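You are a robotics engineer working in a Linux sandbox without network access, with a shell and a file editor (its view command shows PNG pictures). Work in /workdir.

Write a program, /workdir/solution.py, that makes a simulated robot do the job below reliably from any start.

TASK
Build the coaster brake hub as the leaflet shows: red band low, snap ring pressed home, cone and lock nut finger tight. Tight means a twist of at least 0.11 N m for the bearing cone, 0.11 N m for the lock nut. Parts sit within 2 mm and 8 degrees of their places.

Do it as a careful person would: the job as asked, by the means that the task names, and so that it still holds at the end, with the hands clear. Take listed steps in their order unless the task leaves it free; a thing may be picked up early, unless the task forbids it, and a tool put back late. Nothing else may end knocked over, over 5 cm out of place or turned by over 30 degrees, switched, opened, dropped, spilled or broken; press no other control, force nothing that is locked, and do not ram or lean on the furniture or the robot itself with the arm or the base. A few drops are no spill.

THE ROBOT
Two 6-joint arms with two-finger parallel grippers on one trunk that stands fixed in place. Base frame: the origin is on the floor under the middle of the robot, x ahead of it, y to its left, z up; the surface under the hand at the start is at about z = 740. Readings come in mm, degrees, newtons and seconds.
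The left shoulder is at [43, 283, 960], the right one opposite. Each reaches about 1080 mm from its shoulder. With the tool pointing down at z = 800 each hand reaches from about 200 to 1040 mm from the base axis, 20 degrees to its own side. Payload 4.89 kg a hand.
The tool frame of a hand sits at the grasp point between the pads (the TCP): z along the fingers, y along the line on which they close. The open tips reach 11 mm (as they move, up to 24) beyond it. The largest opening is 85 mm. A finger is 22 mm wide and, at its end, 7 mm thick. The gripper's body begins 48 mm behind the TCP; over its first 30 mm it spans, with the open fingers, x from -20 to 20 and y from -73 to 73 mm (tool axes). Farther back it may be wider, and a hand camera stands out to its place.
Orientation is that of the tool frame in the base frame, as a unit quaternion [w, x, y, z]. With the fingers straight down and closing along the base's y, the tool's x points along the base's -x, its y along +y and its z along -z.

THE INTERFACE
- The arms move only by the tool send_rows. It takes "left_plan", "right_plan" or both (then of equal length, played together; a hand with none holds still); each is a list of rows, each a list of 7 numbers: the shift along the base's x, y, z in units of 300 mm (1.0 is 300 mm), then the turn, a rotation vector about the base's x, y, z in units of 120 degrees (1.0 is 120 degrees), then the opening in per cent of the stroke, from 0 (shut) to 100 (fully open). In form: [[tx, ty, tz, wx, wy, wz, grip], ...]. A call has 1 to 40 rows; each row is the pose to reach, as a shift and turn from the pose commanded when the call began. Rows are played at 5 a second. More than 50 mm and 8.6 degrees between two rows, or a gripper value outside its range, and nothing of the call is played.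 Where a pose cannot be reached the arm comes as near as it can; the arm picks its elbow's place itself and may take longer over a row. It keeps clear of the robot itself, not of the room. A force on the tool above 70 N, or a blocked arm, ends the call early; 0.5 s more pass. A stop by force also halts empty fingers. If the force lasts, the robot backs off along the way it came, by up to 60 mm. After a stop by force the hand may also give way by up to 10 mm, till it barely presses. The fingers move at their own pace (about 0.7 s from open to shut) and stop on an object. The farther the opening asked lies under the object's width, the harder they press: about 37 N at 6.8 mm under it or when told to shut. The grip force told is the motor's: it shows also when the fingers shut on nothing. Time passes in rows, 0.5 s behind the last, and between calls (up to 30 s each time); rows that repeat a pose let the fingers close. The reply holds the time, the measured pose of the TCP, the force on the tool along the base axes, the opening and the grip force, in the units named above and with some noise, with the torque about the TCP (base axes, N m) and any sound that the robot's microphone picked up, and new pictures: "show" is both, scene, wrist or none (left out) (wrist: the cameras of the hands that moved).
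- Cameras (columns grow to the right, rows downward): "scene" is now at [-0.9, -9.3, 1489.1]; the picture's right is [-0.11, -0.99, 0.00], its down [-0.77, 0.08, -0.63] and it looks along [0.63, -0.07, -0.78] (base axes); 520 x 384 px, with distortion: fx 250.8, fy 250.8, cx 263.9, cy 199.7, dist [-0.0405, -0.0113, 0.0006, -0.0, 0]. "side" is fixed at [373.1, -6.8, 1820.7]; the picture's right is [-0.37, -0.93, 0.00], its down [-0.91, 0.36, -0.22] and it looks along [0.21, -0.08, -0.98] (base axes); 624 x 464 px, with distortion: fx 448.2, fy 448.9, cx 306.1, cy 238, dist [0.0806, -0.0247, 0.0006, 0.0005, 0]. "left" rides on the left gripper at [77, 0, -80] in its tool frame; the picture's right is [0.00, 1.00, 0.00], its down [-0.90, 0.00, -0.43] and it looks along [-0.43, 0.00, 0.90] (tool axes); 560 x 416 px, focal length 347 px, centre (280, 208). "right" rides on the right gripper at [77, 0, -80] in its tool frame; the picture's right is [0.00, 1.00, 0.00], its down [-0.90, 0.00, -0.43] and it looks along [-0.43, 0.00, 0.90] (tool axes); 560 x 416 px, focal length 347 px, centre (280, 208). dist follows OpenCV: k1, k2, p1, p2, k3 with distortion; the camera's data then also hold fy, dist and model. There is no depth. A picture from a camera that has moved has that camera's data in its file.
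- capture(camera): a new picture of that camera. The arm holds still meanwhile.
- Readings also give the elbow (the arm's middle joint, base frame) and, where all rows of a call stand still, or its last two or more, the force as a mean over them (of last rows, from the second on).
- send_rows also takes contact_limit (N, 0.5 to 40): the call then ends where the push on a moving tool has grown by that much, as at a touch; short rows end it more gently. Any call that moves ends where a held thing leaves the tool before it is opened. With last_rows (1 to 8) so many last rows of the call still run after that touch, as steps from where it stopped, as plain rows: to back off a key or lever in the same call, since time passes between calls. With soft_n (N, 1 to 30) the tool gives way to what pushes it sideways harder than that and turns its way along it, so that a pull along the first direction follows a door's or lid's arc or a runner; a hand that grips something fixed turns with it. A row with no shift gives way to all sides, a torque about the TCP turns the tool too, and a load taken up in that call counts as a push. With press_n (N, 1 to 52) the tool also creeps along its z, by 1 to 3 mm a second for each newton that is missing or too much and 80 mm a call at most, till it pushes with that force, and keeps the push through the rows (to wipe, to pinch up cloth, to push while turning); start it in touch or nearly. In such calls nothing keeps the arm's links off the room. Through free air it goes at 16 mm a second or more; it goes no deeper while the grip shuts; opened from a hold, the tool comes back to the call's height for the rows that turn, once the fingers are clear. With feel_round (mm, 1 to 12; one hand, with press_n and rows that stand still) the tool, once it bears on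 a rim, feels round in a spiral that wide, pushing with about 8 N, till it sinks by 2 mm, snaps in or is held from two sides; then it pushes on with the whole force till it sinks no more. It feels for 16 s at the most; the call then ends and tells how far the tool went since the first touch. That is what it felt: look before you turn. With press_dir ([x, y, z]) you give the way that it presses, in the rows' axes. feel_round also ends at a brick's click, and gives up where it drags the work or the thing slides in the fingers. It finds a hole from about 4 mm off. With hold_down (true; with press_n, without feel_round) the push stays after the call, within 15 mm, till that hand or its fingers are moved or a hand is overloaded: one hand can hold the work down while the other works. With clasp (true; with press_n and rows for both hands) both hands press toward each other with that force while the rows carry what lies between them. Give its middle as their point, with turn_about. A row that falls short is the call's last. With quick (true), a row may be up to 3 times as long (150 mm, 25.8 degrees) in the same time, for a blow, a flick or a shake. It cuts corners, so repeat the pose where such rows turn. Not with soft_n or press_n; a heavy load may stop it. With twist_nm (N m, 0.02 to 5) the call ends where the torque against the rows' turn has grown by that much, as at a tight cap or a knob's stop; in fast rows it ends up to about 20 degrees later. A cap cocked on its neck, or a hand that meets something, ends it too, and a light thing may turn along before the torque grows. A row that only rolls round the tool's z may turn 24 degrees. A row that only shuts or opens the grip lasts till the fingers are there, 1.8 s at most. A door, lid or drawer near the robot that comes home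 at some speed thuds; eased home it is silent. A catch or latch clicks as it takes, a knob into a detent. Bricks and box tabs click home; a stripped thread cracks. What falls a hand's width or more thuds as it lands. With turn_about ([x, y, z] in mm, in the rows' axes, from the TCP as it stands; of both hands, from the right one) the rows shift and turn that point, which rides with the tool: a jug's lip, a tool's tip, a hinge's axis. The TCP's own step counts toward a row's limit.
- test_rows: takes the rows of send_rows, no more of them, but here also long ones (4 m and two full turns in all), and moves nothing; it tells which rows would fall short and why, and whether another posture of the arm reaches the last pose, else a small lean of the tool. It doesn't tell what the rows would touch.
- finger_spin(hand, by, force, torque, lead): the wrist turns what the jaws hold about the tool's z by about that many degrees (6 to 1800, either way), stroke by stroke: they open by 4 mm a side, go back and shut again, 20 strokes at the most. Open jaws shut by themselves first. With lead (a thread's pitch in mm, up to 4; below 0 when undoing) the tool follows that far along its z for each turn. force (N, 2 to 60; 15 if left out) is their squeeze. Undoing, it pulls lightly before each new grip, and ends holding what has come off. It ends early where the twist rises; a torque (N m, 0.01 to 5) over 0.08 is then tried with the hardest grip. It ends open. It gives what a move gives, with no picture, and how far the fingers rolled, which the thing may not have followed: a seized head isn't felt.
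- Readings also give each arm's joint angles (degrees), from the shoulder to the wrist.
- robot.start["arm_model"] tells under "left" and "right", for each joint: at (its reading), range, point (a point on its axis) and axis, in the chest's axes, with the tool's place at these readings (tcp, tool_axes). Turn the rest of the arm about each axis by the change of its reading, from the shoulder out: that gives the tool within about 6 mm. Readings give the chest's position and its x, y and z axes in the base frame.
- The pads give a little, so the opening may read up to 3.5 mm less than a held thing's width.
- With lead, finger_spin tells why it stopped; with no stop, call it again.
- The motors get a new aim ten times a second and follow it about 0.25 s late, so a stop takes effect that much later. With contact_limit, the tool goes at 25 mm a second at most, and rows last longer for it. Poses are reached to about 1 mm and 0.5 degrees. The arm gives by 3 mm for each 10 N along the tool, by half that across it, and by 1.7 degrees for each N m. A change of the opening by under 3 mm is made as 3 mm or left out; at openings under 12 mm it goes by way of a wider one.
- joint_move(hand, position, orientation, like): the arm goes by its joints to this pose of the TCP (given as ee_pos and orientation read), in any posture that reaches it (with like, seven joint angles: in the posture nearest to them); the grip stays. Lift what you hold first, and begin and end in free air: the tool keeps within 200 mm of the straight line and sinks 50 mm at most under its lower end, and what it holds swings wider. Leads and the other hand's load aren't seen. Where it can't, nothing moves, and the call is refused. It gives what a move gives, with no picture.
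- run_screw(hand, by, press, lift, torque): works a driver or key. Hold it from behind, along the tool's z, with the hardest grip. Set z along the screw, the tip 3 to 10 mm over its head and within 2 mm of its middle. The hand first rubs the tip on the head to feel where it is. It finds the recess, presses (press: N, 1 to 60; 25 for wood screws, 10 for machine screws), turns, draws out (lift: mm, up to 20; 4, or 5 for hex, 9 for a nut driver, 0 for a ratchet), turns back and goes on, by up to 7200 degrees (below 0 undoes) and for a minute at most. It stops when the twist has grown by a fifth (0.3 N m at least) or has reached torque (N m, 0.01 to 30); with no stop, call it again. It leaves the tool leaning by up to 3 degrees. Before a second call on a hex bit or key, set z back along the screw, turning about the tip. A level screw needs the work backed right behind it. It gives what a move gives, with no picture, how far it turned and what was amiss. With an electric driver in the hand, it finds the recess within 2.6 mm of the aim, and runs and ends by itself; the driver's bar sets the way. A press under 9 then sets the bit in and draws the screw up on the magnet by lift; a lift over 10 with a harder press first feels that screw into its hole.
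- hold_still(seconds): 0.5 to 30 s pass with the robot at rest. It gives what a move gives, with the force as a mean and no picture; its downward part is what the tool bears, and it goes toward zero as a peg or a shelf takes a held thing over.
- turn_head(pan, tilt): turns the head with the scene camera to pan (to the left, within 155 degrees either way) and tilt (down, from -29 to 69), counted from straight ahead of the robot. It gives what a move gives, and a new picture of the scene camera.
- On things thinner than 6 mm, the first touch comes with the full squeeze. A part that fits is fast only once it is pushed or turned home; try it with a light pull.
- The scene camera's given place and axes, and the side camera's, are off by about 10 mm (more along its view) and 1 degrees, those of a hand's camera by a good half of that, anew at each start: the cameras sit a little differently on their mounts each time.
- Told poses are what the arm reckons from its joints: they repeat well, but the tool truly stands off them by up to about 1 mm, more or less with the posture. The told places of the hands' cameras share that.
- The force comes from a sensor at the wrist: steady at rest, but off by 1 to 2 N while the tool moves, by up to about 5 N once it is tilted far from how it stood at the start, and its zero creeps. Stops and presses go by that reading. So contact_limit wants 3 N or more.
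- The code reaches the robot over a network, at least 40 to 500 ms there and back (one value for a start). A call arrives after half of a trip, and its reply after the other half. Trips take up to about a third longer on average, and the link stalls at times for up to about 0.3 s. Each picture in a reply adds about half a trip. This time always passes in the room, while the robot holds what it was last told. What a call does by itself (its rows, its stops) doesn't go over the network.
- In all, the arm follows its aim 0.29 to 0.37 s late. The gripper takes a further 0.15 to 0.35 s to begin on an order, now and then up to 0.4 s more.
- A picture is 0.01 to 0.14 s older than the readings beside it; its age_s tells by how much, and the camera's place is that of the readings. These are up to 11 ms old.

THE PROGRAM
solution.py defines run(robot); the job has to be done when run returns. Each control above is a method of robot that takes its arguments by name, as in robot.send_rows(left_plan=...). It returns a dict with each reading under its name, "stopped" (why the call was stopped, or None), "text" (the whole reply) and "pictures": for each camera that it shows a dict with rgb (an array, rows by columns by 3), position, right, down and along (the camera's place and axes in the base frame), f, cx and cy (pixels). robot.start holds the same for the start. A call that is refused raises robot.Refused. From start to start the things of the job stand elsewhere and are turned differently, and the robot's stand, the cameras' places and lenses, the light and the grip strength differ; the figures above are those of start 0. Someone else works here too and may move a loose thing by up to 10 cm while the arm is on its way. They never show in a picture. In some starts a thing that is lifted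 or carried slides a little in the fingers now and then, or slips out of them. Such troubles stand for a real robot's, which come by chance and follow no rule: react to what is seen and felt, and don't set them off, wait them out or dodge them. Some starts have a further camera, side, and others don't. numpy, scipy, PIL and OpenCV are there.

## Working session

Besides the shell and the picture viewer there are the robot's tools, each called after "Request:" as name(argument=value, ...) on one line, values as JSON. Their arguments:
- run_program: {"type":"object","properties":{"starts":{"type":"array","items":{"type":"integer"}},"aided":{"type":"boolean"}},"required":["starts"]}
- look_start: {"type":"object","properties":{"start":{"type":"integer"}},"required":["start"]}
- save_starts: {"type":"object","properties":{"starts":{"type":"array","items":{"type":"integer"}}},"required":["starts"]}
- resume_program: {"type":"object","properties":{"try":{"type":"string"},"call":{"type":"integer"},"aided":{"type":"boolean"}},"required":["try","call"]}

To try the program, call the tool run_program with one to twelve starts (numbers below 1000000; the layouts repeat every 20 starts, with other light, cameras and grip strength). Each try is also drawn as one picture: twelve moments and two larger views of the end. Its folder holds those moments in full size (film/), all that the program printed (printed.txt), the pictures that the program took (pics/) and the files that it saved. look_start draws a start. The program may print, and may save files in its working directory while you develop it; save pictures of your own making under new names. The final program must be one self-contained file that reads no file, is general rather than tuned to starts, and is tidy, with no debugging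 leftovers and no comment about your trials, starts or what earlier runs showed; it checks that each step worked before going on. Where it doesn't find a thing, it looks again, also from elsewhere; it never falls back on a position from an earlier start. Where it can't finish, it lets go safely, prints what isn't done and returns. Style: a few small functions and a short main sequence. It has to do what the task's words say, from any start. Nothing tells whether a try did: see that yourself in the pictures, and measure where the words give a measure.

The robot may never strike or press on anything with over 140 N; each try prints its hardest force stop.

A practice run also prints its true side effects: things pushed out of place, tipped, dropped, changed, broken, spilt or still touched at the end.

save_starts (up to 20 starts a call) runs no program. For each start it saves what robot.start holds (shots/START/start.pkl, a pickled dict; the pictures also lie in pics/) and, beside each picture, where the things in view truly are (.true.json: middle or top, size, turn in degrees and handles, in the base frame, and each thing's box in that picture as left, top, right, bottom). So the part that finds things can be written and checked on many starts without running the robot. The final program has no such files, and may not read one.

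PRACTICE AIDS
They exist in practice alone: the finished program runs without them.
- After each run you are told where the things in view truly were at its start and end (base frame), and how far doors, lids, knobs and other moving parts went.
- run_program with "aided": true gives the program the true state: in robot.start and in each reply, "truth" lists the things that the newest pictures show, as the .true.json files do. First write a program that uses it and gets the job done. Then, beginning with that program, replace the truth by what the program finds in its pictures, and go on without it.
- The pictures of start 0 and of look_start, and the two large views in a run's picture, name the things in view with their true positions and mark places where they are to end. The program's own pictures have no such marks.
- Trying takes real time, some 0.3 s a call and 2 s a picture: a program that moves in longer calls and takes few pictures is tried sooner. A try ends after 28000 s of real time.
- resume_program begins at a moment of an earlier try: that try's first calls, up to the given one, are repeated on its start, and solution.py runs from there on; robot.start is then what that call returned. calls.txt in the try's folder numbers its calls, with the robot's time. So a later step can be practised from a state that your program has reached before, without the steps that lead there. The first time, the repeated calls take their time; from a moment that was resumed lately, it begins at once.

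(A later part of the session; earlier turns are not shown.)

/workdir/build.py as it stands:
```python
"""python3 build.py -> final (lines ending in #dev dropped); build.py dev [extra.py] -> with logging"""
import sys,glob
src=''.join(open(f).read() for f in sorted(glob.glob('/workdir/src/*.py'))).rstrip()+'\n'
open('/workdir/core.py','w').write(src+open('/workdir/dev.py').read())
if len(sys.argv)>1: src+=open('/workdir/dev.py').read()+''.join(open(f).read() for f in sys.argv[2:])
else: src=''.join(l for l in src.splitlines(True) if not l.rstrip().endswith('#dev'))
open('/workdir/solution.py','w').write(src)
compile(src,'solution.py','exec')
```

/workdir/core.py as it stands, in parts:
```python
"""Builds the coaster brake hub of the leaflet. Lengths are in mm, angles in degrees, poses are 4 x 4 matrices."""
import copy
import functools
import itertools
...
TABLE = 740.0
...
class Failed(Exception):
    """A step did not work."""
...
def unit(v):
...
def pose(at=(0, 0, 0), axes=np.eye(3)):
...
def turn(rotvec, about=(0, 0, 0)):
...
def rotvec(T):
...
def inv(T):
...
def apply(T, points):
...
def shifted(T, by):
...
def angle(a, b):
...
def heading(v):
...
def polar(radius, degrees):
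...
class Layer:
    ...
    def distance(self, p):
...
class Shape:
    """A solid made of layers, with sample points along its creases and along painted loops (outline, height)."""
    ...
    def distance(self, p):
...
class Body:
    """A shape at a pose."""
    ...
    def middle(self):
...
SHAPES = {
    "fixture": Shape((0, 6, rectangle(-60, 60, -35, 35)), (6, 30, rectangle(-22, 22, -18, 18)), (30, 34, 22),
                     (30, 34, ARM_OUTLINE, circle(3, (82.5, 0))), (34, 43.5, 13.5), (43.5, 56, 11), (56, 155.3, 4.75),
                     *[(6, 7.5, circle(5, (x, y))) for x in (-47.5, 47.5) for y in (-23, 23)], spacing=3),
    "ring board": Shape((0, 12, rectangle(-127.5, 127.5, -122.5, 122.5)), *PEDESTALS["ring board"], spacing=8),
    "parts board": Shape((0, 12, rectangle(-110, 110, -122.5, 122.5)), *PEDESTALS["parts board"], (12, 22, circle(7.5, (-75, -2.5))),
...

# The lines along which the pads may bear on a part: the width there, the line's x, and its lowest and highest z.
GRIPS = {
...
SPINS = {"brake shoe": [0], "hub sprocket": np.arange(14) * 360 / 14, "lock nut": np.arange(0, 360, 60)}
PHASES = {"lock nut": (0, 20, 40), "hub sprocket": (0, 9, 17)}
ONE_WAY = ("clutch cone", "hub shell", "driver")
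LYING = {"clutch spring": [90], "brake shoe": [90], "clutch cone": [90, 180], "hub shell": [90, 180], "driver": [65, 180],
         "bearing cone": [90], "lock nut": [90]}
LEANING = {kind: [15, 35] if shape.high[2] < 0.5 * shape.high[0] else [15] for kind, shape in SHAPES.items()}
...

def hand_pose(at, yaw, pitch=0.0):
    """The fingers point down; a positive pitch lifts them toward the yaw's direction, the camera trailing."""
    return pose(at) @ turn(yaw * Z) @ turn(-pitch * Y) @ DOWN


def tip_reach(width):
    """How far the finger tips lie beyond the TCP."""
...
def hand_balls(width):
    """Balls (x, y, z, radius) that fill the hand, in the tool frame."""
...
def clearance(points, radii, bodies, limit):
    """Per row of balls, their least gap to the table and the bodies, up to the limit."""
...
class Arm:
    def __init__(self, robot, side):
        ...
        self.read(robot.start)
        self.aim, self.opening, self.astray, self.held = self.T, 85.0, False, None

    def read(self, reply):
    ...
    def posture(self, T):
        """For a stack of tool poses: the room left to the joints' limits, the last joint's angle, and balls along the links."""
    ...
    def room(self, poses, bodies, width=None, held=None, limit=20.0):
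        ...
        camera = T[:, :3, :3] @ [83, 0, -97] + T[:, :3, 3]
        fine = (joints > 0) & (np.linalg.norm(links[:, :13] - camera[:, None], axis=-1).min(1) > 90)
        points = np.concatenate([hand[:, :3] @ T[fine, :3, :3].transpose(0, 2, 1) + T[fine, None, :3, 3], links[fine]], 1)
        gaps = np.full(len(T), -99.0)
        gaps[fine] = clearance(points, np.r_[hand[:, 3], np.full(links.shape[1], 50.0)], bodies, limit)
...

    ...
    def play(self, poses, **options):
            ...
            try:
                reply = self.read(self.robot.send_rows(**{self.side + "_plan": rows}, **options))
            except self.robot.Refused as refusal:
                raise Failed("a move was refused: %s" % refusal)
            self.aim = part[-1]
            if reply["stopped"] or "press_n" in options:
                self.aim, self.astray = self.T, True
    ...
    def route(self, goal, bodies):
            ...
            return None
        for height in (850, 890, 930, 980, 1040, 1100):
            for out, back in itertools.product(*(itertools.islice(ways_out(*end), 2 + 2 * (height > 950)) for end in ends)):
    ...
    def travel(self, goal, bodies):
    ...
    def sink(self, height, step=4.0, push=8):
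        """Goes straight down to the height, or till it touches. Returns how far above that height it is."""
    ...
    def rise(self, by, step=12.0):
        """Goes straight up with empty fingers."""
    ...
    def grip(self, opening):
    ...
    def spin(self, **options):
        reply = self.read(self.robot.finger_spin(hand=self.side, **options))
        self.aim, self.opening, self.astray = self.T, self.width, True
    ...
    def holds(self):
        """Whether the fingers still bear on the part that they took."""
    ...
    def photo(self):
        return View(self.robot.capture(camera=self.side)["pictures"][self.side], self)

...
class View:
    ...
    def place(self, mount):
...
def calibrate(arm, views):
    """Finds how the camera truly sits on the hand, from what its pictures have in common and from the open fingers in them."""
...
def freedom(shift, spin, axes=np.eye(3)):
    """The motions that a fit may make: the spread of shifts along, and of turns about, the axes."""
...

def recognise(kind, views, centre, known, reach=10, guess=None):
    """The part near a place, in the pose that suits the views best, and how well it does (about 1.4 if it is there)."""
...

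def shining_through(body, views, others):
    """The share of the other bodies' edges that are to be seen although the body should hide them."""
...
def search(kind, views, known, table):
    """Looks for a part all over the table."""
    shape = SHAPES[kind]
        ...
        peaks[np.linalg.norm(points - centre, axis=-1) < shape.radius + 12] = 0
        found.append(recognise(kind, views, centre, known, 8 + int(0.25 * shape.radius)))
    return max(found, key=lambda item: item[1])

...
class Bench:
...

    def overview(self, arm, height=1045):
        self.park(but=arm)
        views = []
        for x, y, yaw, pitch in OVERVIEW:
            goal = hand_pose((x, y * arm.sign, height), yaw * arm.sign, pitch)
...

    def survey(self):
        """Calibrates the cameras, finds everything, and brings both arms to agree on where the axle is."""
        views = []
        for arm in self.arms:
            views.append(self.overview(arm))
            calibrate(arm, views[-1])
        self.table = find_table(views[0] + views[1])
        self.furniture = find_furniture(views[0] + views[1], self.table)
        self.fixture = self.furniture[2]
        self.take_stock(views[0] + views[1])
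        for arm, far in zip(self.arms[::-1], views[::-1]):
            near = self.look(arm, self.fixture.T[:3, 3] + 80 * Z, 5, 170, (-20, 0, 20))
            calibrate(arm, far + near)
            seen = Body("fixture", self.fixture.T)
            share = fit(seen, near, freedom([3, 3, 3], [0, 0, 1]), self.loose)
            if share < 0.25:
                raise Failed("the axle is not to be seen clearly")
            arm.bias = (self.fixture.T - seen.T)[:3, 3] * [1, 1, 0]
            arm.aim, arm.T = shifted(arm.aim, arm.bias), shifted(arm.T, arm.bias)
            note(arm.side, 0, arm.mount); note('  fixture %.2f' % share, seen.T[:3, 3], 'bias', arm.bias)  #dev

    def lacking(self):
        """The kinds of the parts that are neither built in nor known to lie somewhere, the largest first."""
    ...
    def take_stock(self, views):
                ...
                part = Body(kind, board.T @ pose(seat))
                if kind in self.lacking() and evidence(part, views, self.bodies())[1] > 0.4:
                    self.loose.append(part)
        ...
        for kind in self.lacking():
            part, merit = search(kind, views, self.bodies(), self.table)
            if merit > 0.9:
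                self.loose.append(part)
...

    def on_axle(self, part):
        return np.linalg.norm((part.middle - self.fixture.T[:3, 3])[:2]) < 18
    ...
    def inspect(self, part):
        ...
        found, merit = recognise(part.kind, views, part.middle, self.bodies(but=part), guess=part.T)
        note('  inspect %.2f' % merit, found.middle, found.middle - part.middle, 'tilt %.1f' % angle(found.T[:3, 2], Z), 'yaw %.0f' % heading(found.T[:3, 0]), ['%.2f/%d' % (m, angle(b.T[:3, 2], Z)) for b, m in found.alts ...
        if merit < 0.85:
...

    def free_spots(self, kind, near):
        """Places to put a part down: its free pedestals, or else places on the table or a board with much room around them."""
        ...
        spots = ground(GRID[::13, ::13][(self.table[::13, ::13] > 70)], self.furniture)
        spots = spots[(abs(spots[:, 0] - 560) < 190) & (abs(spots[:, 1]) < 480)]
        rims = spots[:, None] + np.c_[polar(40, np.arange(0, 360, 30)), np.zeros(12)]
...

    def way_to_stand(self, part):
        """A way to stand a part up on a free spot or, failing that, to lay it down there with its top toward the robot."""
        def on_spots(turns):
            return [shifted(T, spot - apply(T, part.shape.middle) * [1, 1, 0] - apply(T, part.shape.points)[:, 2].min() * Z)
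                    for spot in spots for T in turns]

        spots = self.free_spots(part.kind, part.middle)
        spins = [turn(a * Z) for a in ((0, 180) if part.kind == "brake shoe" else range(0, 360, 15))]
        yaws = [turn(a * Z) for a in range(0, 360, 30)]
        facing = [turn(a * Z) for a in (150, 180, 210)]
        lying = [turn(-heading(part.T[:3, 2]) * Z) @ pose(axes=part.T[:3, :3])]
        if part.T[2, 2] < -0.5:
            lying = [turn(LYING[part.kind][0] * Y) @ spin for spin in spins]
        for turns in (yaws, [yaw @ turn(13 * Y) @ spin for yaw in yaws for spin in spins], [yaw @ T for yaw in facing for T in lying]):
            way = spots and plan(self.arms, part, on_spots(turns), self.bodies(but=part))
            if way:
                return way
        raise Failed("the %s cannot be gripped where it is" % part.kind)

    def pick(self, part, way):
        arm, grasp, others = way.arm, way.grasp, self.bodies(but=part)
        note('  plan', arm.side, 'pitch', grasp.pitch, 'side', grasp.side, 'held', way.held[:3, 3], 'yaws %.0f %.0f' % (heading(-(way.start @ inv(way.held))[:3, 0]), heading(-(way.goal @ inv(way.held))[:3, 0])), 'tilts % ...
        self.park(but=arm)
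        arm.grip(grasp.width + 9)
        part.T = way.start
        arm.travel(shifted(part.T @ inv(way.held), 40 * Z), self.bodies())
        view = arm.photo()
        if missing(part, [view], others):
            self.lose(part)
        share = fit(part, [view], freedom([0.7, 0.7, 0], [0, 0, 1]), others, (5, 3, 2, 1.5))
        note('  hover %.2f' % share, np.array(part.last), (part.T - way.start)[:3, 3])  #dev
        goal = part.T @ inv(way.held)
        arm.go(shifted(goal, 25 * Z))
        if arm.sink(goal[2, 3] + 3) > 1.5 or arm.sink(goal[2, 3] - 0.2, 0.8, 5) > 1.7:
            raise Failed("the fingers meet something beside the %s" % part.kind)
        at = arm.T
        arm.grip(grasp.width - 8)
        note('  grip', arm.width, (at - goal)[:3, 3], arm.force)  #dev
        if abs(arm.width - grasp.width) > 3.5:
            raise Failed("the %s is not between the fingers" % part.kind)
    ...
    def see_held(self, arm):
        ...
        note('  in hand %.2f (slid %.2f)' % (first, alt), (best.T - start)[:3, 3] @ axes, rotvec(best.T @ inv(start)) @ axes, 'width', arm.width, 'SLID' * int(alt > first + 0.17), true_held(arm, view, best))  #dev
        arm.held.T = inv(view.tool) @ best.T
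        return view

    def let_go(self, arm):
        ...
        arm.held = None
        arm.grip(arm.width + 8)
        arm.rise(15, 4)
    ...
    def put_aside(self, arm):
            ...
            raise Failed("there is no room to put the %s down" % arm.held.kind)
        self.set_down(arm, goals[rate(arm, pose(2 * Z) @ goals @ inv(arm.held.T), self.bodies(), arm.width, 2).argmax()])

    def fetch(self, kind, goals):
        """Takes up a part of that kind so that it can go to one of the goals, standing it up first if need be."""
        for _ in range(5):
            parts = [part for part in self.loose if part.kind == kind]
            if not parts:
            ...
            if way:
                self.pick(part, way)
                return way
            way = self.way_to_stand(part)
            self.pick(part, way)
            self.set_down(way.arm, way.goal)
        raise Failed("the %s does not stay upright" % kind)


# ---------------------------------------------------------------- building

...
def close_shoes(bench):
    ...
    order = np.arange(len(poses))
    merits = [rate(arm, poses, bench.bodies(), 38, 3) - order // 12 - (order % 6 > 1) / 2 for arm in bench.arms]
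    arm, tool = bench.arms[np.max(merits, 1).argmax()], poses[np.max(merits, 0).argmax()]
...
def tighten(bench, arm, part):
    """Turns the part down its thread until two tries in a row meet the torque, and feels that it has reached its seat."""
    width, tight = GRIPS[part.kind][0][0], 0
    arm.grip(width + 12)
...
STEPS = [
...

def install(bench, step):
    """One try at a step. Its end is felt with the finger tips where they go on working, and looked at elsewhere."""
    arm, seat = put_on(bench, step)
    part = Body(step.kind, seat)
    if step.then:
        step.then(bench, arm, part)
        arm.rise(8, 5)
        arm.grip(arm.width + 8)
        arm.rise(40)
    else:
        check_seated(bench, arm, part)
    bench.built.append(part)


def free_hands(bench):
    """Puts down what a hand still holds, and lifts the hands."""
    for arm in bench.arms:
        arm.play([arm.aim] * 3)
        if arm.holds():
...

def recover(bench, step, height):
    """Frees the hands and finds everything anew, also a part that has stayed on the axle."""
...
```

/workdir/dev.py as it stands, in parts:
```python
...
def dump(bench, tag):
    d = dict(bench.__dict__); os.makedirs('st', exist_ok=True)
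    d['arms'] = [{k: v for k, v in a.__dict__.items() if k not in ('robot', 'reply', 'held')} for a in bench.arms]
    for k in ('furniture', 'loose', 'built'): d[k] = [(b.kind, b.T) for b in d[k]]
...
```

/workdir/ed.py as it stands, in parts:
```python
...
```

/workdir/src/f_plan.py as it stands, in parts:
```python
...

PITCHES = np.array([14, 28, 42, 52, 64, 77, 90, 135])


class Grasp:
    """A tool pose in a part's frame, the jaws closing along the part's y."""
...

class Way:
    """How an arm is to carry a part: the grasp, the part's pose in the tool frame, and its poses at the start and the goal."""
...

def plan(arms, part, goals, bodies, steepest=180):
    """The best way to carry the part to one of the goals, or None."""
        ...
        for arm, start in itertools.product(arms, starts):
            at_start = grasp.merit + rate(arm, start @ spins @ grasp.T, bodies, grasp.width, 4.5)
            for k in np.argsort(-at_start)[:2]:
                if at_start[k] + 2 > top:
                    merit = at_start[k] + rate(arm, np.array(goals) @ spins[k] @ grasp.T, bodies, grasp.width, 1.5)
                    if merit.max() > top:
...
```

```bash
cd /workdir && cp -r src src_033 && cat > e1.py <<'EOF'
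from ed import *
sub('a_geometry','import copy\n','import collections\nimport copy\n')
between('b_kit','# The lines along which','SPINS =','''# A line along which the pads may bear on a part: the width there, its lowest and highest z, its x, and the frame that it is given in.
Grip = collections.namedtuple("Grip", "width low high x frame", defaults=(0, np.eye(4)))
GRIPS = {
    "large dust cover": [Grip(52, 0, 4)],
    "large ball ring": [Grip(40, 2, 5.4)],
    "clutch spring": [Grip(16, 0, 14)],
    "brake shoe": [Grip(32, 0, 26, 4.3), Grip(26, 11.5, 16.5, 0, pose(13 * Z, np.array([Y, Z, X]).T))],
    "clutch cone": [Grip(31, 5, 24)],
    "hub shell": [Grip(47, 61, 70), Grip(43, 15, 55)],
    "driver": [Grip(34, 30, 39), Grip(16.4, 0, 16)],
    "small dust cover": [Grip(48, 0, 3)],
    "hub sprocket": [Grip(61, 0, 3)],
    "snap ring": [Grip(42, 0, 3.5)],
    "small ball ring": [Grip(23, 1, 4)],
    "bearing cone": [Grip(24, 0, 11)],
    "lock nut": [Grip(19, 0, 8)],
}
''')
between('f_plan','class Grasp:','class Way:','''# A tool pose in a part's frame; the width between the pads, and the widest that the part is above them.
Grasp = collections.namedtuple("Grasp", "T width span pitch merit")
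# How an arm is to carry a part: the grasp, the part's pose in the tool frame, and its poses at the start and the goal.
Way = collections.namedtuple("Way", "arm grasp held start goal")


@functools.lru_cache(None)
def grasps(kind):
    """The grasps in which only the pads meet the part, the firmest first."""
    found, shape = [], SHAPES[kind]
    for (width, low, high, x, frame), pitch, side in itertools.product(GRIPS[kind], np.r_[0, PITCHES, -PITCHES], (0, 4, -4, 7.5, -7.5)):
        tip, hand, points = tip_reach(width), hand_balls(width + 3), apply(inv(frame), shape.points)
        span = 2 * points[points[:, 2] > high + 0.1, 1].max(initial=width / 2)
        for z, yaw in itertools.product({high - 1.5, (low + high) / 2 if high - low > 7 else high - 1.5}, (0, 180) if x else (0,)):
            firmest = 0
            for depth in (1.5, 2.5, 3.5, 5, 7, 10, 14):
                T = hand_pose((x, 0, z), yaw, pitch) @ pose((side, 0, depth - tip))
                line = apply(inv(T), np.linspace((x, 0, low), (x, 0, high), 40))
                margin = np.minimum(11 - abs(line[:, 0]), tip - line[:, 2])
                covered = np.mean(margin > 0.8) * (high - low)
                firm = min(covered / min(high - low, 12), 1) + min(margin.max(), 4.5) / 4.5
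                enough = covered > 1.9 and margin.max() > min(high - low, 3.4) - 0.9 and firm > firmest + 0.03
                if enough and (shape.distance(apply(frame @ T, hand[:, :3])) - hand[:, 3]).min() > 0.7:
                    found.append(Grasp(frame @ T, width, span, pitch, firm - abs(pitch) / 45 - 0.3 * (pitch > 0) - 0.005 * depth))
                    firmest = firm
    return sorted(found, key=lambda grasp: -grasp.merit)


def rate(arm, poses, bodies, width, span, enough):
    """Up to 2 for tool poses with enough room, for the fingers to open and on the way up, and with an easy posture.
    Less for those that have not worked, and far below zero for impossible ones."""
    skew = abs(poses[:, 2, 1])
    room = np.where((skew < min(skew.min() + 0.03, 0.3)) & (poses[:, 2, 2] < -0.15), float(enough), 0)
    for height, opening in ((0, span + 2 * enough), (0, width), (15, span + 2 * enough), (45, span + 2 * enough)):
        fine = room > 0.3
        if not fine.any():
            return np.full(len(poses), -99.0)
        room[fine] = np.minimum(room[fine], arm.room(pose(height * Z) @ poses[fine], bodies, opening, limit=enough))
    joints, roll, _ = arm.posture(poses)
    ease = np.minimum(joints, 30) / 60 + 0.5 - abs(roll) / 500 - np.maximum(-arm.sign * poses[:, 1, 3], 0) / 800
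    for T in arm.tried:
        ease -= 1.2 * ((np.linalg.norm((poses - T)[:, :3, 3], axis=1) < 30) & (np.linalg.norm(rotvec(poses @ inv(T)), axis=1) < 18))
    level = np.maximum(angle(poses[:, :3, 2], -Z) - 48, 0) / 15
    return np.where(room > 0.3, room / enough + ease - level - 8 * skew, -99)


''')
between('f_plan','class Way:','def plan(','')
sub('f_plan','PITCHES = np.array([14, 28, 42, 52, 64, 77, 90, 135])\n\n\n','PITCHES = np.array([14, 28, 42, 52, 64, 77, 90, 135])\n')
sub('f_plan','bodies, grasp.width, 4.5)','bodies, grasp.width, grasp.span, 4.5)')
sub('f_plan','bodies, grasp.width, 1.5)','bodies, grasp.width, grasp.span, 1.5)')
open('src/f_plan.py','a').write('''

def shifts_into_open(part, bodies):
    """The level shifts of a part that nothing is in the way of, those first that leave it with the most even ground around it."""
    points, found = apply(part.T, part.shape.points[::2]) + 2 * Z, []
    around = part.middle + np.array([(*polar(part.shape.radius + more, a), 0) for more in (0, 10, 20, 35) for a in range(0, 360, 20)])
    for length, way in itertools.product((25, 45, 65), range(0, 360, 20)):
        shift = np.r_[polar(length, way), 0]
        gaps = clearance(points + np.linspace(0, 1, 12)[:, None, None] * shift, np.zeros(len(points)), bodies, 1)
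        if gaps.min() > gaps[0] - 0.6:
            probes = ground(around + shift, bodies)
            even = probes[:, 2] == ground(part.middle + shift, bodies)[2]
            free = [clearance(probes[:, None] + height * Z, np.zeros(1), bodies, 3) > 2 for height in (4, 15, 32)]
            found.append((np.mean(even & np.all(free, 0)) - length / 600, shift))
    return [shift for _, shift in sorted(found, key=lambda item: -item[0])]


def plan_drag(arms, part, bodies):
    """An arm, a tool pose with the shut finger tips on top of the part, and a shift that draws it into the open; or None."""
    points = apply(part.T, part.shape.points)
    tops = points[points[:, 2] > points[:, 2].max() - 0.8]
    tops = np.r_[tops[::len(tops) // 8 + 1], [top for top in [tops.mean(0)] if part.distance(top[None])[0] < 3] or np.zeros((0, 3))]
    tools = np.array([hand_pose(top, yaw, pitch) @ pose((-9 * np.sign(pitch), 0, -tip_reach(0)))
                      for top in tops for yaw in range(0, 360, 30) for pitch in (0, -28, 28)])
    off = (apply(pose(), tools[:, :3, 3] + tip_reach(0) * tools[:, :3, 2]) - part.middle) * [1, 1, 0]
    for shift in shifts_into_open(part, bodies):
        aside = np.linalg.norm(np.cross(off, unit(shift)), axis=1) / 15 + angle(tools[:, :3, 2], -Z) / 40
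        merits = np.array([np.min([rate(arm, pose(s * shift) @ tools, bodies, 0, 0, 3) for s in np.linspace(0, 1, 5)], 0) - aside for arm in arms])
        if merits.max() > -50:
            return arms[merits.max(1).argmax()], tools[merits.max(0).argmax()], shift
    return None
''')
# arm
sub('c_arm','''        self.aim, self.opening, self.astray, self.held = self.T, 85.0, False, None
''','''        self.aim, self.opening, self.astray = self.T, 85.0, False
        self.held, self.overhang, self.tried = None, 0.0, []

    def call(self, control, **options):
        try:
            return getattr(self.robot, control)(**options)
        except self.robot.Refused as refusal:
            raise Failed("%s was refused: %s" % (control, refusal))
''')
sub('c_arm','''            try:
                reply = self.read(self.robot.send_rows(**{self.side + "_plan": rows}, **options))
            except self.robot.Refused as refusal:
                raise Failed("a move was refused: %s" % refusal)
''','''            reply = self.read(self.call("send_rows", **{self.side + "_plan": rows}, **options))
''')
sub('c_arm','self.robot.finger_spin(hand=self.side, **options)','self.call("finger_spin", hand=self.side, **options)')
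sub('c_arm','self.robot.capture(camera=self.side)','self.call("capture", camera=self.side)')
sub('c_arm','''.min(1) > 90)
''','''.min(1) > 90)
        fine &= (links[..., 0] > np.interp(self.sign * links[..., 1], *ROBOT_FRONT)).all(1)
''')
sub('c_arm','''

def hand_pose(''','''
# How far ahead the left arm's links have to stay of the trunk and of the other arm at rest: y, and the least x there.
ROBOT_FRONT = (-560, -380, -200, 200, 330), (570, 330, 220, 200, -500)


def hand_pose(''')
sub('c_arm','for height in (850, 890, 930, 980, 1040, 1100):','for height in (850, 890, 920, 945, 970, 1000, 1050, 1100):')
# recognise
between('e_find','def recognise(','def shining_through','''def supports(centre, radius, known):
    """The heights of the level tops, above the ground, that a part could lie on around a place."""
    return {round(body.T[2, 3] + layer.z1) for body in known if body.T[2, 2] > 0.995 for layer in body.shape.layers
            if layer.distance(apply(inv(body.T), centre[None]) * [1, 1, 0] + layer.z1 * Z)[0] < radius
            and ground(centre, known)[2] + 2 < body.T[2, 3] + layer.z1 < TABLE + 45}


def recognise(kind, views, centre, known, reach=10, guess=None):
    """The part near a place, in the pose that suits the views best, and how well it does (about 1.4 if it is there)."""
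    near = patches(views, kind, centre, reach, known)
    if not near:
        return None, 0
    views, steps = [patch.view for patch in near], np.arange(-reach, reach + 0.1)
    base, places = ground(centre, known), ground(centre + np.array([(x, y, 0) for x in steps for y in steps]), known)
    cases = [(tilt, places) for tilt in (0, *LEANING[kind], *LYING.get(kind, ()))]
    cases += [(0, places * [1, 1, 0] + top * Z) for top in supports(centre, 0.5 * SHAPES[kind].high[0], known)]
    guesses = []
    for tilt, spots in cases:
        scores = [(standing_out(Body(kind, shifted(T, base)), near, spots - base), T) for T in rests(kind, tilt)]
        for score, T in sorted(scores, key=lambda item: -item[0].max())[:3]:
            guesses.append((score.max(), shifted(T, spots[score.argmax()]), tilt in LEANING[kind], 0 if spots is places else -0.06))
    least, found = max(score for score, *_ in guesses) - 0.2, []
    if guess is not None:
        on_pedestal = guess[2, 2] > 0.999 and guess[2, 3] > base[2] + 4
        guesses += [(1, guess @ turn(spin * Z), False, 0.04 + 0.1 * on_pedestal) for spin in PHASES.get(kind, [0])] + [(1, guess, True, 0.04)]
    for score, T, propped, bonus in guesses:
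        if score > least:
            body = Body(kind, T)
            merit = fit_resting(body, views, known, propped) + standing_out(body, near)[0] + bonus
            merit += 0.3 * band_share(body, views) if kind == "hub shell" else 0
            tilt, points = angle(body.T[:3, 2], Z), apply(body.T, body.shape.points)
            merit += 0.06 * (clearance(points[None], np.zeros(len(points)), known, -2)[0] + 2)
            found.append((body, merit - 0.14 * propped - 0.3 * (propped and tilt < 3) + 0.04 * (tilt < 1)))
    found.sort(key=lambda item: -item[1]); found[0][0].alts = found  #dev
    return max(found, key=lambda item: item[1])


''')
sub('e_find','"""Looks for a part all over the table."""','"""Looks for a part all over the table. Returns what might be it, with the merits, the likeliest first."""')
sub('e_find','''8 + int(0.25 * shape.radius)))
    return max(found, key=lambda item: item[1])''','''8 + int(0.25 * shape.radius)))
    return sorted(found, key=lambda item: -item[1])''')
EOF
python3 e1.py && python3 build.py dev && sed -n 1,12p src/f_plan.py; cat t14.py t9.py
```

```text
# ---------------------------------------------------------------- grasps

PITCHES = np.array([14, 28, 42, 52, 64, 77, 90, 135])
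# A tool pose in a part's frame; the width between the pads, and the widest that the part is above them.
Grasp = collections.namedtuple("Grasp", "T width span pitch merit")
# How an arm is to carry a part: the grasp, the part's pose in the tool frame, and its poses at the start and the goal.
Way = collections.namedtuple("Way", "arm grasp held start goal")


@functools.lru_cache(None)
from off import *
import sys
class R0: start=pickle.load(open('shots/0/start.pkl','rb'))
for s in map(int,sys.argv[1:]):
    B=Bench(R0); W=[Body(*b) for b in pickle.load(open(f'/tmp/world{s}.pkl','rb'))]; B.furniture,B.loose,B.fixture=W[:4],W[4:],W[2]
    B.table=find_table(survey(s)); out=[]
    for step in STEPS:
        part=max([p for p in B.loose if p.kind==step.kind],key=lambda p:p.T[2,2]); t=time.time(); txt=''
        goals=[shifted(x,step.above*Z) for x in seats(B,step)]
        try:
          for k in range(4):
            way=plan(B.arms,part,goals,B.bodies(part),45) if part.T[2,2]>0.9 else None
            if way: break
            way=B.way_to_stand(part); g=way.goal; txt+='<%s%d tilt %d->%d tool %d/%d>'%(way.arm.side[0],way.grasp.pitch,angle(part.T[:3,2],Z),angle(g[:3,2],Z),*[angle((T@inv(way.held))[:3,2],-Z) for T in (way.start,g)])
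            part.T=g if g[2,2]<0.9 else pose(g[:3,3])@swing(g[:3,2],Z)@pose(axes=g[:3,:3])
          out.append(txt+'%s%d'%(way.arm.side[0],way.grasp.pitch)+('(%.0fs)'%(time.time()-t) if time.time()-t>8 else '')); part.T=shifted(way.goal,-step.above*Z)
        except Failed as e: out.append(txt+'FAIL '+step.kind); part.T=seats(B,step)[0]
        B.loose.remove(part); B.built.append(part)
    print(s,' '.join(out),flush=True)
from off import *
import sys
LOOSE=['hub shell','driver','clutch cone','brake shoe','brake shoe','bearing cone','clutch spring']
for s in map(int,sys.argv[1:]):
    V=survey(s); TB=truth_bodies(s); t=time.time()
    tb=find_table(V); K=find_furniture(V,tb)
    def err(b):
        c=[x for x in TB if x.kind==b.kind]
        if not c: return 'no truth'
        x=min(c,key=lambda x:np.linalg.norm(x.t['centre']-b.middle)); return '%s tilt %d/%d'%(b.middle-x.t['centre'],angle(b.T[:3,2],Z),x.tilt)
    print('==',s,'fix',K[2].T[:2,3].round(),'%.0f'%heading(K[2].T[:3,0]),'leaf',[(apply(K[3].T,[96,0,0])-b.t['centre'])[:2].round() for b in TB if b.kind=='leaflet'],'pb',[(K[1].middle-b.t['centre'])[:2].round(1) for b in TB if b.kind=='parts board'],end=' ')
    for b in K[:2]:
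        for k,at,_ in SEATS[b.kind]:
            K.append(Body(k,b.T@pose(at)))
    print('seats',np.max([min(np.linalg.norm((x.t['centre']-b.middle)[:2]) for x in TB if x.kind==b.kind) for b in K[4:]]).round(1))
    out=[]; t0=time.time()
    for k in LOOSE:
        t=time.time(); b,m=search(k,V,K,tb); K.append(b)
        x=min([x for x in TB if x.kind==k],key=lambda x:np.linalg.norm(x.t['centre']-b.middle)); tl=angle(b.T[:3,2],Z)
        alt=[(m2,angle(b2.T[:3,2],Z)) for b2,m2 in b.alts if angle(b2.T[:3,2],b.T[:3,2])>25][:1]
        out.append('%s %.2f'%(k.split()[-1][:4],m)+(' %s'%err(b) if np.linalg.norm(x.t['centre']-b.middle)>2.5 or abs(tl-x.tilt)>3 else '')+''.join(' (%.2f/%d)'%a for a in alt if a[0]>m-0.08))
    print('  %.0fs'%(time.time()-t0),' | '.join(out),flush=True)
    pickle.dump([(b.kind,b.T) for b in K],open(f'/tmp/world{s}.pkl','wb'))
```

```bash
cd /workdir && cat > e2.py <<'EOF'
from ed import *
sub('f_plan','PITCHES = np.array([14, 28, 42, 52, 64, 77, 90, 135])\n','PITCHES = np.array([14, 28, 42, 52, 64, 77, 90, 135])\n\n')
between('f_plan','    tops = points[points','    for shift in shifts_into_open','''    tops = points[points[:, 2] > points[:, 2].max() - 0.8]
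    tops = [top for top in (tops.mean(0), *tops[::len(tops) // 8 + 1]) if part.distance(top[None])[0] < 3]
    tools = np.array([hand_pose(top, yaw, pitch) @ pose((-9 * np.sign(pitch), 0, -tip_reach(0)))
                      for top in tops for yaw in range(0, 360, 30) for pitch in (0, -28, 28)])
    off = (tools[:, :3, 3] + tip_reach(0) * tools[:, :3, 2] - part.middle) * [1, 1, 0]
''')
between('g_bench','    def survey(self):','    def lacking(','''    def survey(self):
        """Calibrates the cameras, finds everything, and brings both arms to agree on where the axle is."""
        views = []
        for arm in self.arms:
            views.append(self.overview(arm))
            calibrate(arm, views[-1])
        self.table = find_table(views[0] + views[1])
        self.furniture, self.loose = find_furniture(views[0] + views[1], self.table), []
        self.fixture = self.furniture[2]
        self.take_stock(views[0] + views[1])
        for arm, far in zip(self.arms[::-1], views[::-1]):
            near = self.look(arm, self.fixture.T[:3, 3] + 80 * Z, 5, 170, (-20, 0, 20))
            calibrate(arm, far + near)
            seen = Body("fixture", self.fixture.T)
            if fit(seen, near, freedom([3, 3, 3], [0, 0, 1]), self.loose) < 0.25:
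                raise Failed("the axle is not to be seen clearly")
            off = (self.fixture.T - seen.T)[:3, 3] * [1, 1, 0]
            arm.bias, arm.aim, arm.T = arm.bias + off, shifted(arm.aim, off), shifted(arm.T, off)
            note(arm.side, 0, arm.mount); note('  fixture', seen.T[:3, 3], 'bias', arm.bias)  #dev

''')
sub('g_bench','evidence(part, views, self.bodies())[1] > 0.4:','evidence(part, views, self.bodies())[1] > 0.25:')
sub('g_bench','search(kind, views, self.bodies(), self.table)\n','search(kind, views, self.bodies(), self.table)[0]\n')
sub('g_bench','''    def on_axle(self, part):''','''    def look_closer(self, kind, views):
        """Goes to see the places where the views may show a part that has not been found."""
        for part, merit in search(kind, views, self.bodies(), self.table)[:3]:
            if merit > 0.3 and kind in self.lacking():
                seen, merit = recognise(kind, self.look(self.nearer_arm(part.middle), part.middle, 3), part.middle, self.bodies(), 14)
                note('  closer %.2f' % merit, part.middle, seen and seen.middle)  #dev
                if merit > 0.85:
                    self.loose.append(seen)

    def on_axle(self, part):''')
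sub('g_bench',"        note('  inspect %.2f'","        found and note('  inspect %.2f'")
sub('g_bench','def free_spots(self, kind, near):','def free_spots(self, kind, near, least_x=370):')
sub('g_bench','spots[(abs(spots[:, 0] - 560) < 190) & (abs(spots[:, 1]) < 480)]','spots[(spots[:, 0] > least_x) & (spots[:, 0] < 780) & (abs(spots[:, 1]) < 480)]')
between('g_bench','    def way_to_stand(','    def pick(','''    def way_to_stand(self, part):
        """A way to stand a part up on a free spot or, failing that, to lay it down there so that this can be done next; or None."""
        spins = [turn(a * Z) for a in ((0, 180) if part.kind == "brake shoe" else range(0, 360, 15))]
        yaws = [turn(a * Z) for a in range(0, 360, 30)]
        lying = [turn(-heading(part.T[:3, 2]) * Z) @ pose(axes=part.T[:3, :3])]
        if part.kind == "brake shoe" and part.T[2, 0] > 0.5:
            lying = [turn(a * Z) @ turn(90 * Y) @ turn(roll * Z) for a in (0, 90, 180, 270) for roll in (-76, 76, -52, 52)]
        elif part.kind in ONE_WAY and part.T[2, 2] < -0.5:
            lying = [turn(LYING[part.kind][0] * Y) @ spin for spin in spins]
        for turns, least_x in ((yaws, 370), ([yaw @ turn(13 * Y) @ spin for yaw in yaws for spin in spins], 370),
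                               ([yaw @ T for yaw in yaws[5:8] for T in lying if part.T[2, 2] < 0.7], 520)):
            goals = [shifted(T, spot - apply(T, part.shape.middle) * [1, 1, 0] - apply(T, part.shape.points)[:, 2].min() * Z)
                     for spot in self.free_spots(part.kind, part.middle, least_x) for T in turns]
            way = goals and plan(self.arms, part, goals, self.bodies(but=part))
            if way:
                return way
        return None

    def drag(self, part):
        """Draws a part into the open with the shut finger tips, pressing lightly on its top."""
        found = plan_drag(self.arms, part, self.bodies(but=part))
        if not found:
            raise Failed("the %s can be neither gripped nor moved" % part.kind)
        arm, tool, shift = found
        note('  drag', arm.side, tool[:3, 3], 'tilt %.0f yaw %.0f' % (angle(tool[:3, 2], -Z), heading(-tool[:3, 0])), shift)  #dev
        self.park(but=arm)
        arm.grip(0)
        arm.tried.append(tool)
        arm.travel(shifted(tool, 30 * Z), self.bodies())
        if arm.sink(tool[2, 3] + 5) > 2:
            raise Failed("the fingers meet something above the %s" % part.kind)
        arm.sink(max(tool[2, 3] - 5, tool[2, 3] - 2 * (part.middle[2] - part.lowest) + 0.5), 0.7, 4)
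        start = arm.T
        arm.line(shifted(arm.aim, shift), 3, press_n=4, press_dir=[0, 0, -1])
        note('  dragged', (arm.T - start)[:3, 3], arm.reply['stopped'])  #dev
        part.T = shifted(part.T, (arm.T - start)[:3, 3] * [1, 1, 0])
        arm.rise(40)

''')
sub('g_bench',"'side', grasp.side, ","'width', grasp.width, ")
sub('g_bench','''        arm.grip(grasp.width + 9)
        part.T = way.start
''','''        arm.grip(grasp.span + 9)
        arm.overhang, part.T = grasp.span - grasp.width, way.start
        arm.tried += [way.start @ inv(way.held), way.goal @ inv(way.held)]
''')
sub('g_bench','''        share = fit(part, [view], freedom([0.7, 0.7, 0], [0, 0, 1]), others, (5, 3, 2, 1.5))
        note('  hover %.2f' % share,''','''        fit(part, [view], freedom([0.7, 0.7, 0], [0, 0, 1]), others, (5, 3, 2, 1.5))
        note('  hover',''')
sub('g_bench','''        arm.held.T = inv(view.tool) @ best.T
        return view
''','''        arm.held.T = inv(view.tool) @ best.T
''')
sub('g_bench','arm.grip(arm.width + 8)','arm.grip(arm.width + arm.overhang + 8)')
sub('g_bench','''        self.set_down(arm, goals[rate(arm, pose(2 * Z) @ goals @ inv(arm.held.T), self.bodies(), arm.width, 2).argmax()])''',
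'''        merits = rate(arm, pose(2 * Z) @ goals @ inv(arm.held.T), self.bodies(), arm.width, arm.width + arm.overhang, 2)
        self.set_down(arm, goals[merits.argmax()])''')
sub('g_bench','for _ in range(5):\n            parts','for _ in range(7):\n            parts')
sub('g_bench','''            self.pick(part, way)
            self.set_down(way.arm, way.goal)
''','''            if way:
                self.pick(part, way)
                self.set_down(way.arm, way.goal)
                del way.arm.tried[-2:]
            elif self.on_axle(part):
                raise Failed("the %s cannot be taken off the axle" % kind)
            else:
                self.drag(part)
''')
sub('g_bench','''        """Takes up a part of that kind so that it can go to one of the goals, standing it up first if need be."""''','''        """Takes up a part of that kind so that it can go to one of the goals, freeing it or standing it up first if need be."""''')
sub('h_job','bench.bodies(), 38, 3)','bench.bodies(), 38, 38, 3)')
sub('h_job','width, tight = GRIPS[part.kind][0][0], 0','width, tight = GRIPS[part.kind][0].width, 0')
between('h_job','def install(','def free_hands','''def install(bench, step):
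    """One try at a step. Its end is felt with the finger tips where they go on working, and looked at elsewhere."""
    dump(bench, '%02d' % len(bench.built)); note('STEP', len(bench.built), step.kind, 't=%.0f' % max(a.reply['time_s'] for a in bench.arms))  #dev
    arm, seat = put_on(bench, step)
    part = Body(step.kind, seat)
    if step.then:
        step.then(bench, arm, part)
        arm.rise(8, 5)
        arm.grip(arm.width + 8)
        arm.rise(40)
    else:
        check_seated(bench, arm, part)
    bench.built.append(part)
    for arm in bench.arms:
        arm.tried = []


''')
between('h_job','def recover(',None,'''def recover(bench, step):
    """Frees the hands and finds everything anew, also a part that has stayed on the axle."""
    free_hands(bench)
    bench.loose = [part for part in bench.loose if not bench.on_axle(part)]
    column = Body("column", bench.fixture.T, Shape((step.height, AXLE_TOP - TABLE + 10, SHAPES[step.kind].high[0]), spacing=8))
    bench.furniture.append(column)
    try:
        far = bench.overview(bench.arms[0]) + bench.overview(bench.arms[1])
        bench.take_stock(far)
        if step.kind not in bench.lacking():
            return
        near = bench.look(bench.nearer_arm(column.middle), column.middle, 3, 190, (-5, 10, 25))
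    finally:
        bench.furniture.pop()
    for seat in seats(bench, step)[:2 if step.kind == "brake shoe" else 1]:
        seen = step.kind in bench.lacking() and find_on_axle(bench, near, Body(step.kind, seat))
        if seen:
            if seen.kind == "hub sprocket":
                fit_spin(seen, near, bench.bodies(), SPINS[seen.kind])
            bench.loose.append(seen)
    if step.kind in bench.lacking():
        bench.look_closer(step.kind, far + near)


def clear_hands(bench):
    free_hands(bench)
    bench.park()


def persist(name, tries, job, repair):
    """Tries a job, with the repair before each further try, until it has worked. Returns whether it has."""
    for attempt in range(tries):
        try:
            if attempt:
                repair()
            job()
            return True
        except Failed as trouble:
            print("Trouble with %s: %s." % (name, trouble))
            note("TROUBLE", trouble)  #dev
    return False


def run(robot):
    robot = Rec(robot)  #dev
    bench = Bench(robot)
    going = persist("finding the things", 3, bench.survey, lambda: free_hands(bench))
    finish(bench, going)  #dev
def finish(bench, going=True):  #dev
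    while going and len(bench.built) < len(STEPS):
        step = STEPS[len(bench.built)]
        going = persist("the " + step.kind, 7, lambda: install(bench, step), lambda: recover(bench, step))
    persist("clearing the hands", 3, lambda: clear_hands(bench), lambda: let_all_go(bench))
    left = [step.kind for step in STEPS[len(bench.built):]]
    print("Not done: %s." % ", ".join(left) if left else "The hub is built.")
''')
sub('h_job','''def persist(''','''def let_all_go(bench):
    """The last resort for a part that cannot be put aside: it is lowered until it bears on something, and let go there."""
    for arm in bench.arms:
        if arm.holds():
            arm.sink(TABLE + 15, 2, 5)
            bench.let_go(arm)


def persist(''')
sub('g_bench','''    def overview(self, arm, height=1045):
        self.park(but=arm)
        views = []
''','''    def overview(self, arm):
        """Pictures of the arm's side of the table, from another height than the last time."""
        self.park(but=arm)
        views, height = [], next(arm.heights)
''')
sub('c_arm','''        self.held, self.overhang, self.tried = None, 0.0, []
''','''        self.held, self.overhang, self.tried = None, 0.0, []
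        self.heights = itertools.cycle((1045, 1020, 980))
''')
EOF
python3 e2.py && sed -i "s/if k not in ('robot', 'reply', 'held')/if k not in ('robot', 'reply', 'held', 'heights')/" dev.py && python3 build.py dev && python3 - <<'EOF'
from off import *
for k in GRIPS:
    G=grasps(k); print(k,len(G),sorted({(g.width,round(g.span)) for g in G}), sorted({int(g.pitch) for g in G if g.width==GRIPS[k][-1].width}))
EOF
ls /tmp/world*.pkl | wc -l
```

```text
large dust cover 253 [(52, 52)] [-135, -90, -77, -64, -52, -42, -28, -14, 0, 14, 28, 42, 52, 64, 77, 90, 135]
large ball ring 253 [(40, 40)] [-135, -90, -77, -64, -52, -42, -28, -14, 0, 14, 28, 42, 52, 64, 77, 90, 135]
clutch spring 688 [(16, 16)] [-135, -90, -77, -64, -52, -42, -28, -14, 0, 14, 28, 42, 52, 64, 77, 90, 135]
brake shoe 1324 [(26, 26), (32, 32)] [-135, -90, -77, -64, -52, -42, -28, -14, 0, 14, 28, 42, 52, 64, 77, 90, 135]
clutch cone 598 [(31, 31)] [-135, -90, -77, -64, -52, -42, -28, -14, 0, 14, 28, 42, 52, 64, 77, 90, 135]
hub shell 276 [(43, 58), (47, 47)] [-135, -90, -77, -64, -52, -42, 42, 52, 64, 77, 90, 135]
driver 256 [(16.4, 41), (34, 34)] [-135, -90, -77, -64, 64, 77, 90, 135]
small dust cover 279 [(48, 48)] [-135, -90, -77, -64, -52, -42, -28, -14, 0, 14, 28, 42, 52, 64, 77, 90, 135]
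hub sprocket 279 [(61, 61)] [-135, -90, -77, -64, -52, -42, -28, -14, 0, 14, 28, 42, 52, 64, 77, 90, 135]
snap ring 253 [(42, 42)] [-135, -90, -77, -64, -52, -42, -28, -14, 0, 14, 28, 42, 52, 64, 77, 90, 135]
small ball ring 279 [(23, 23)] [-135, -90, -77, -64, -52, -42, -28, -14, 0, 14, 28, 42, 52, 64, 77, 90, 135]
bearing cone 672 [(24, 24)] [-135, -90, -77, -64, -52, -42, -28, -14, 0, 14, 28, 42, 52, 64, 77, 90, 135]
lock nut 594 [(19, 19)] [-135, -90, -77, -64, -52, -42, -28, -14, 0, 14, 28, 42, 52, 64, 77, 90, 135]
20
```

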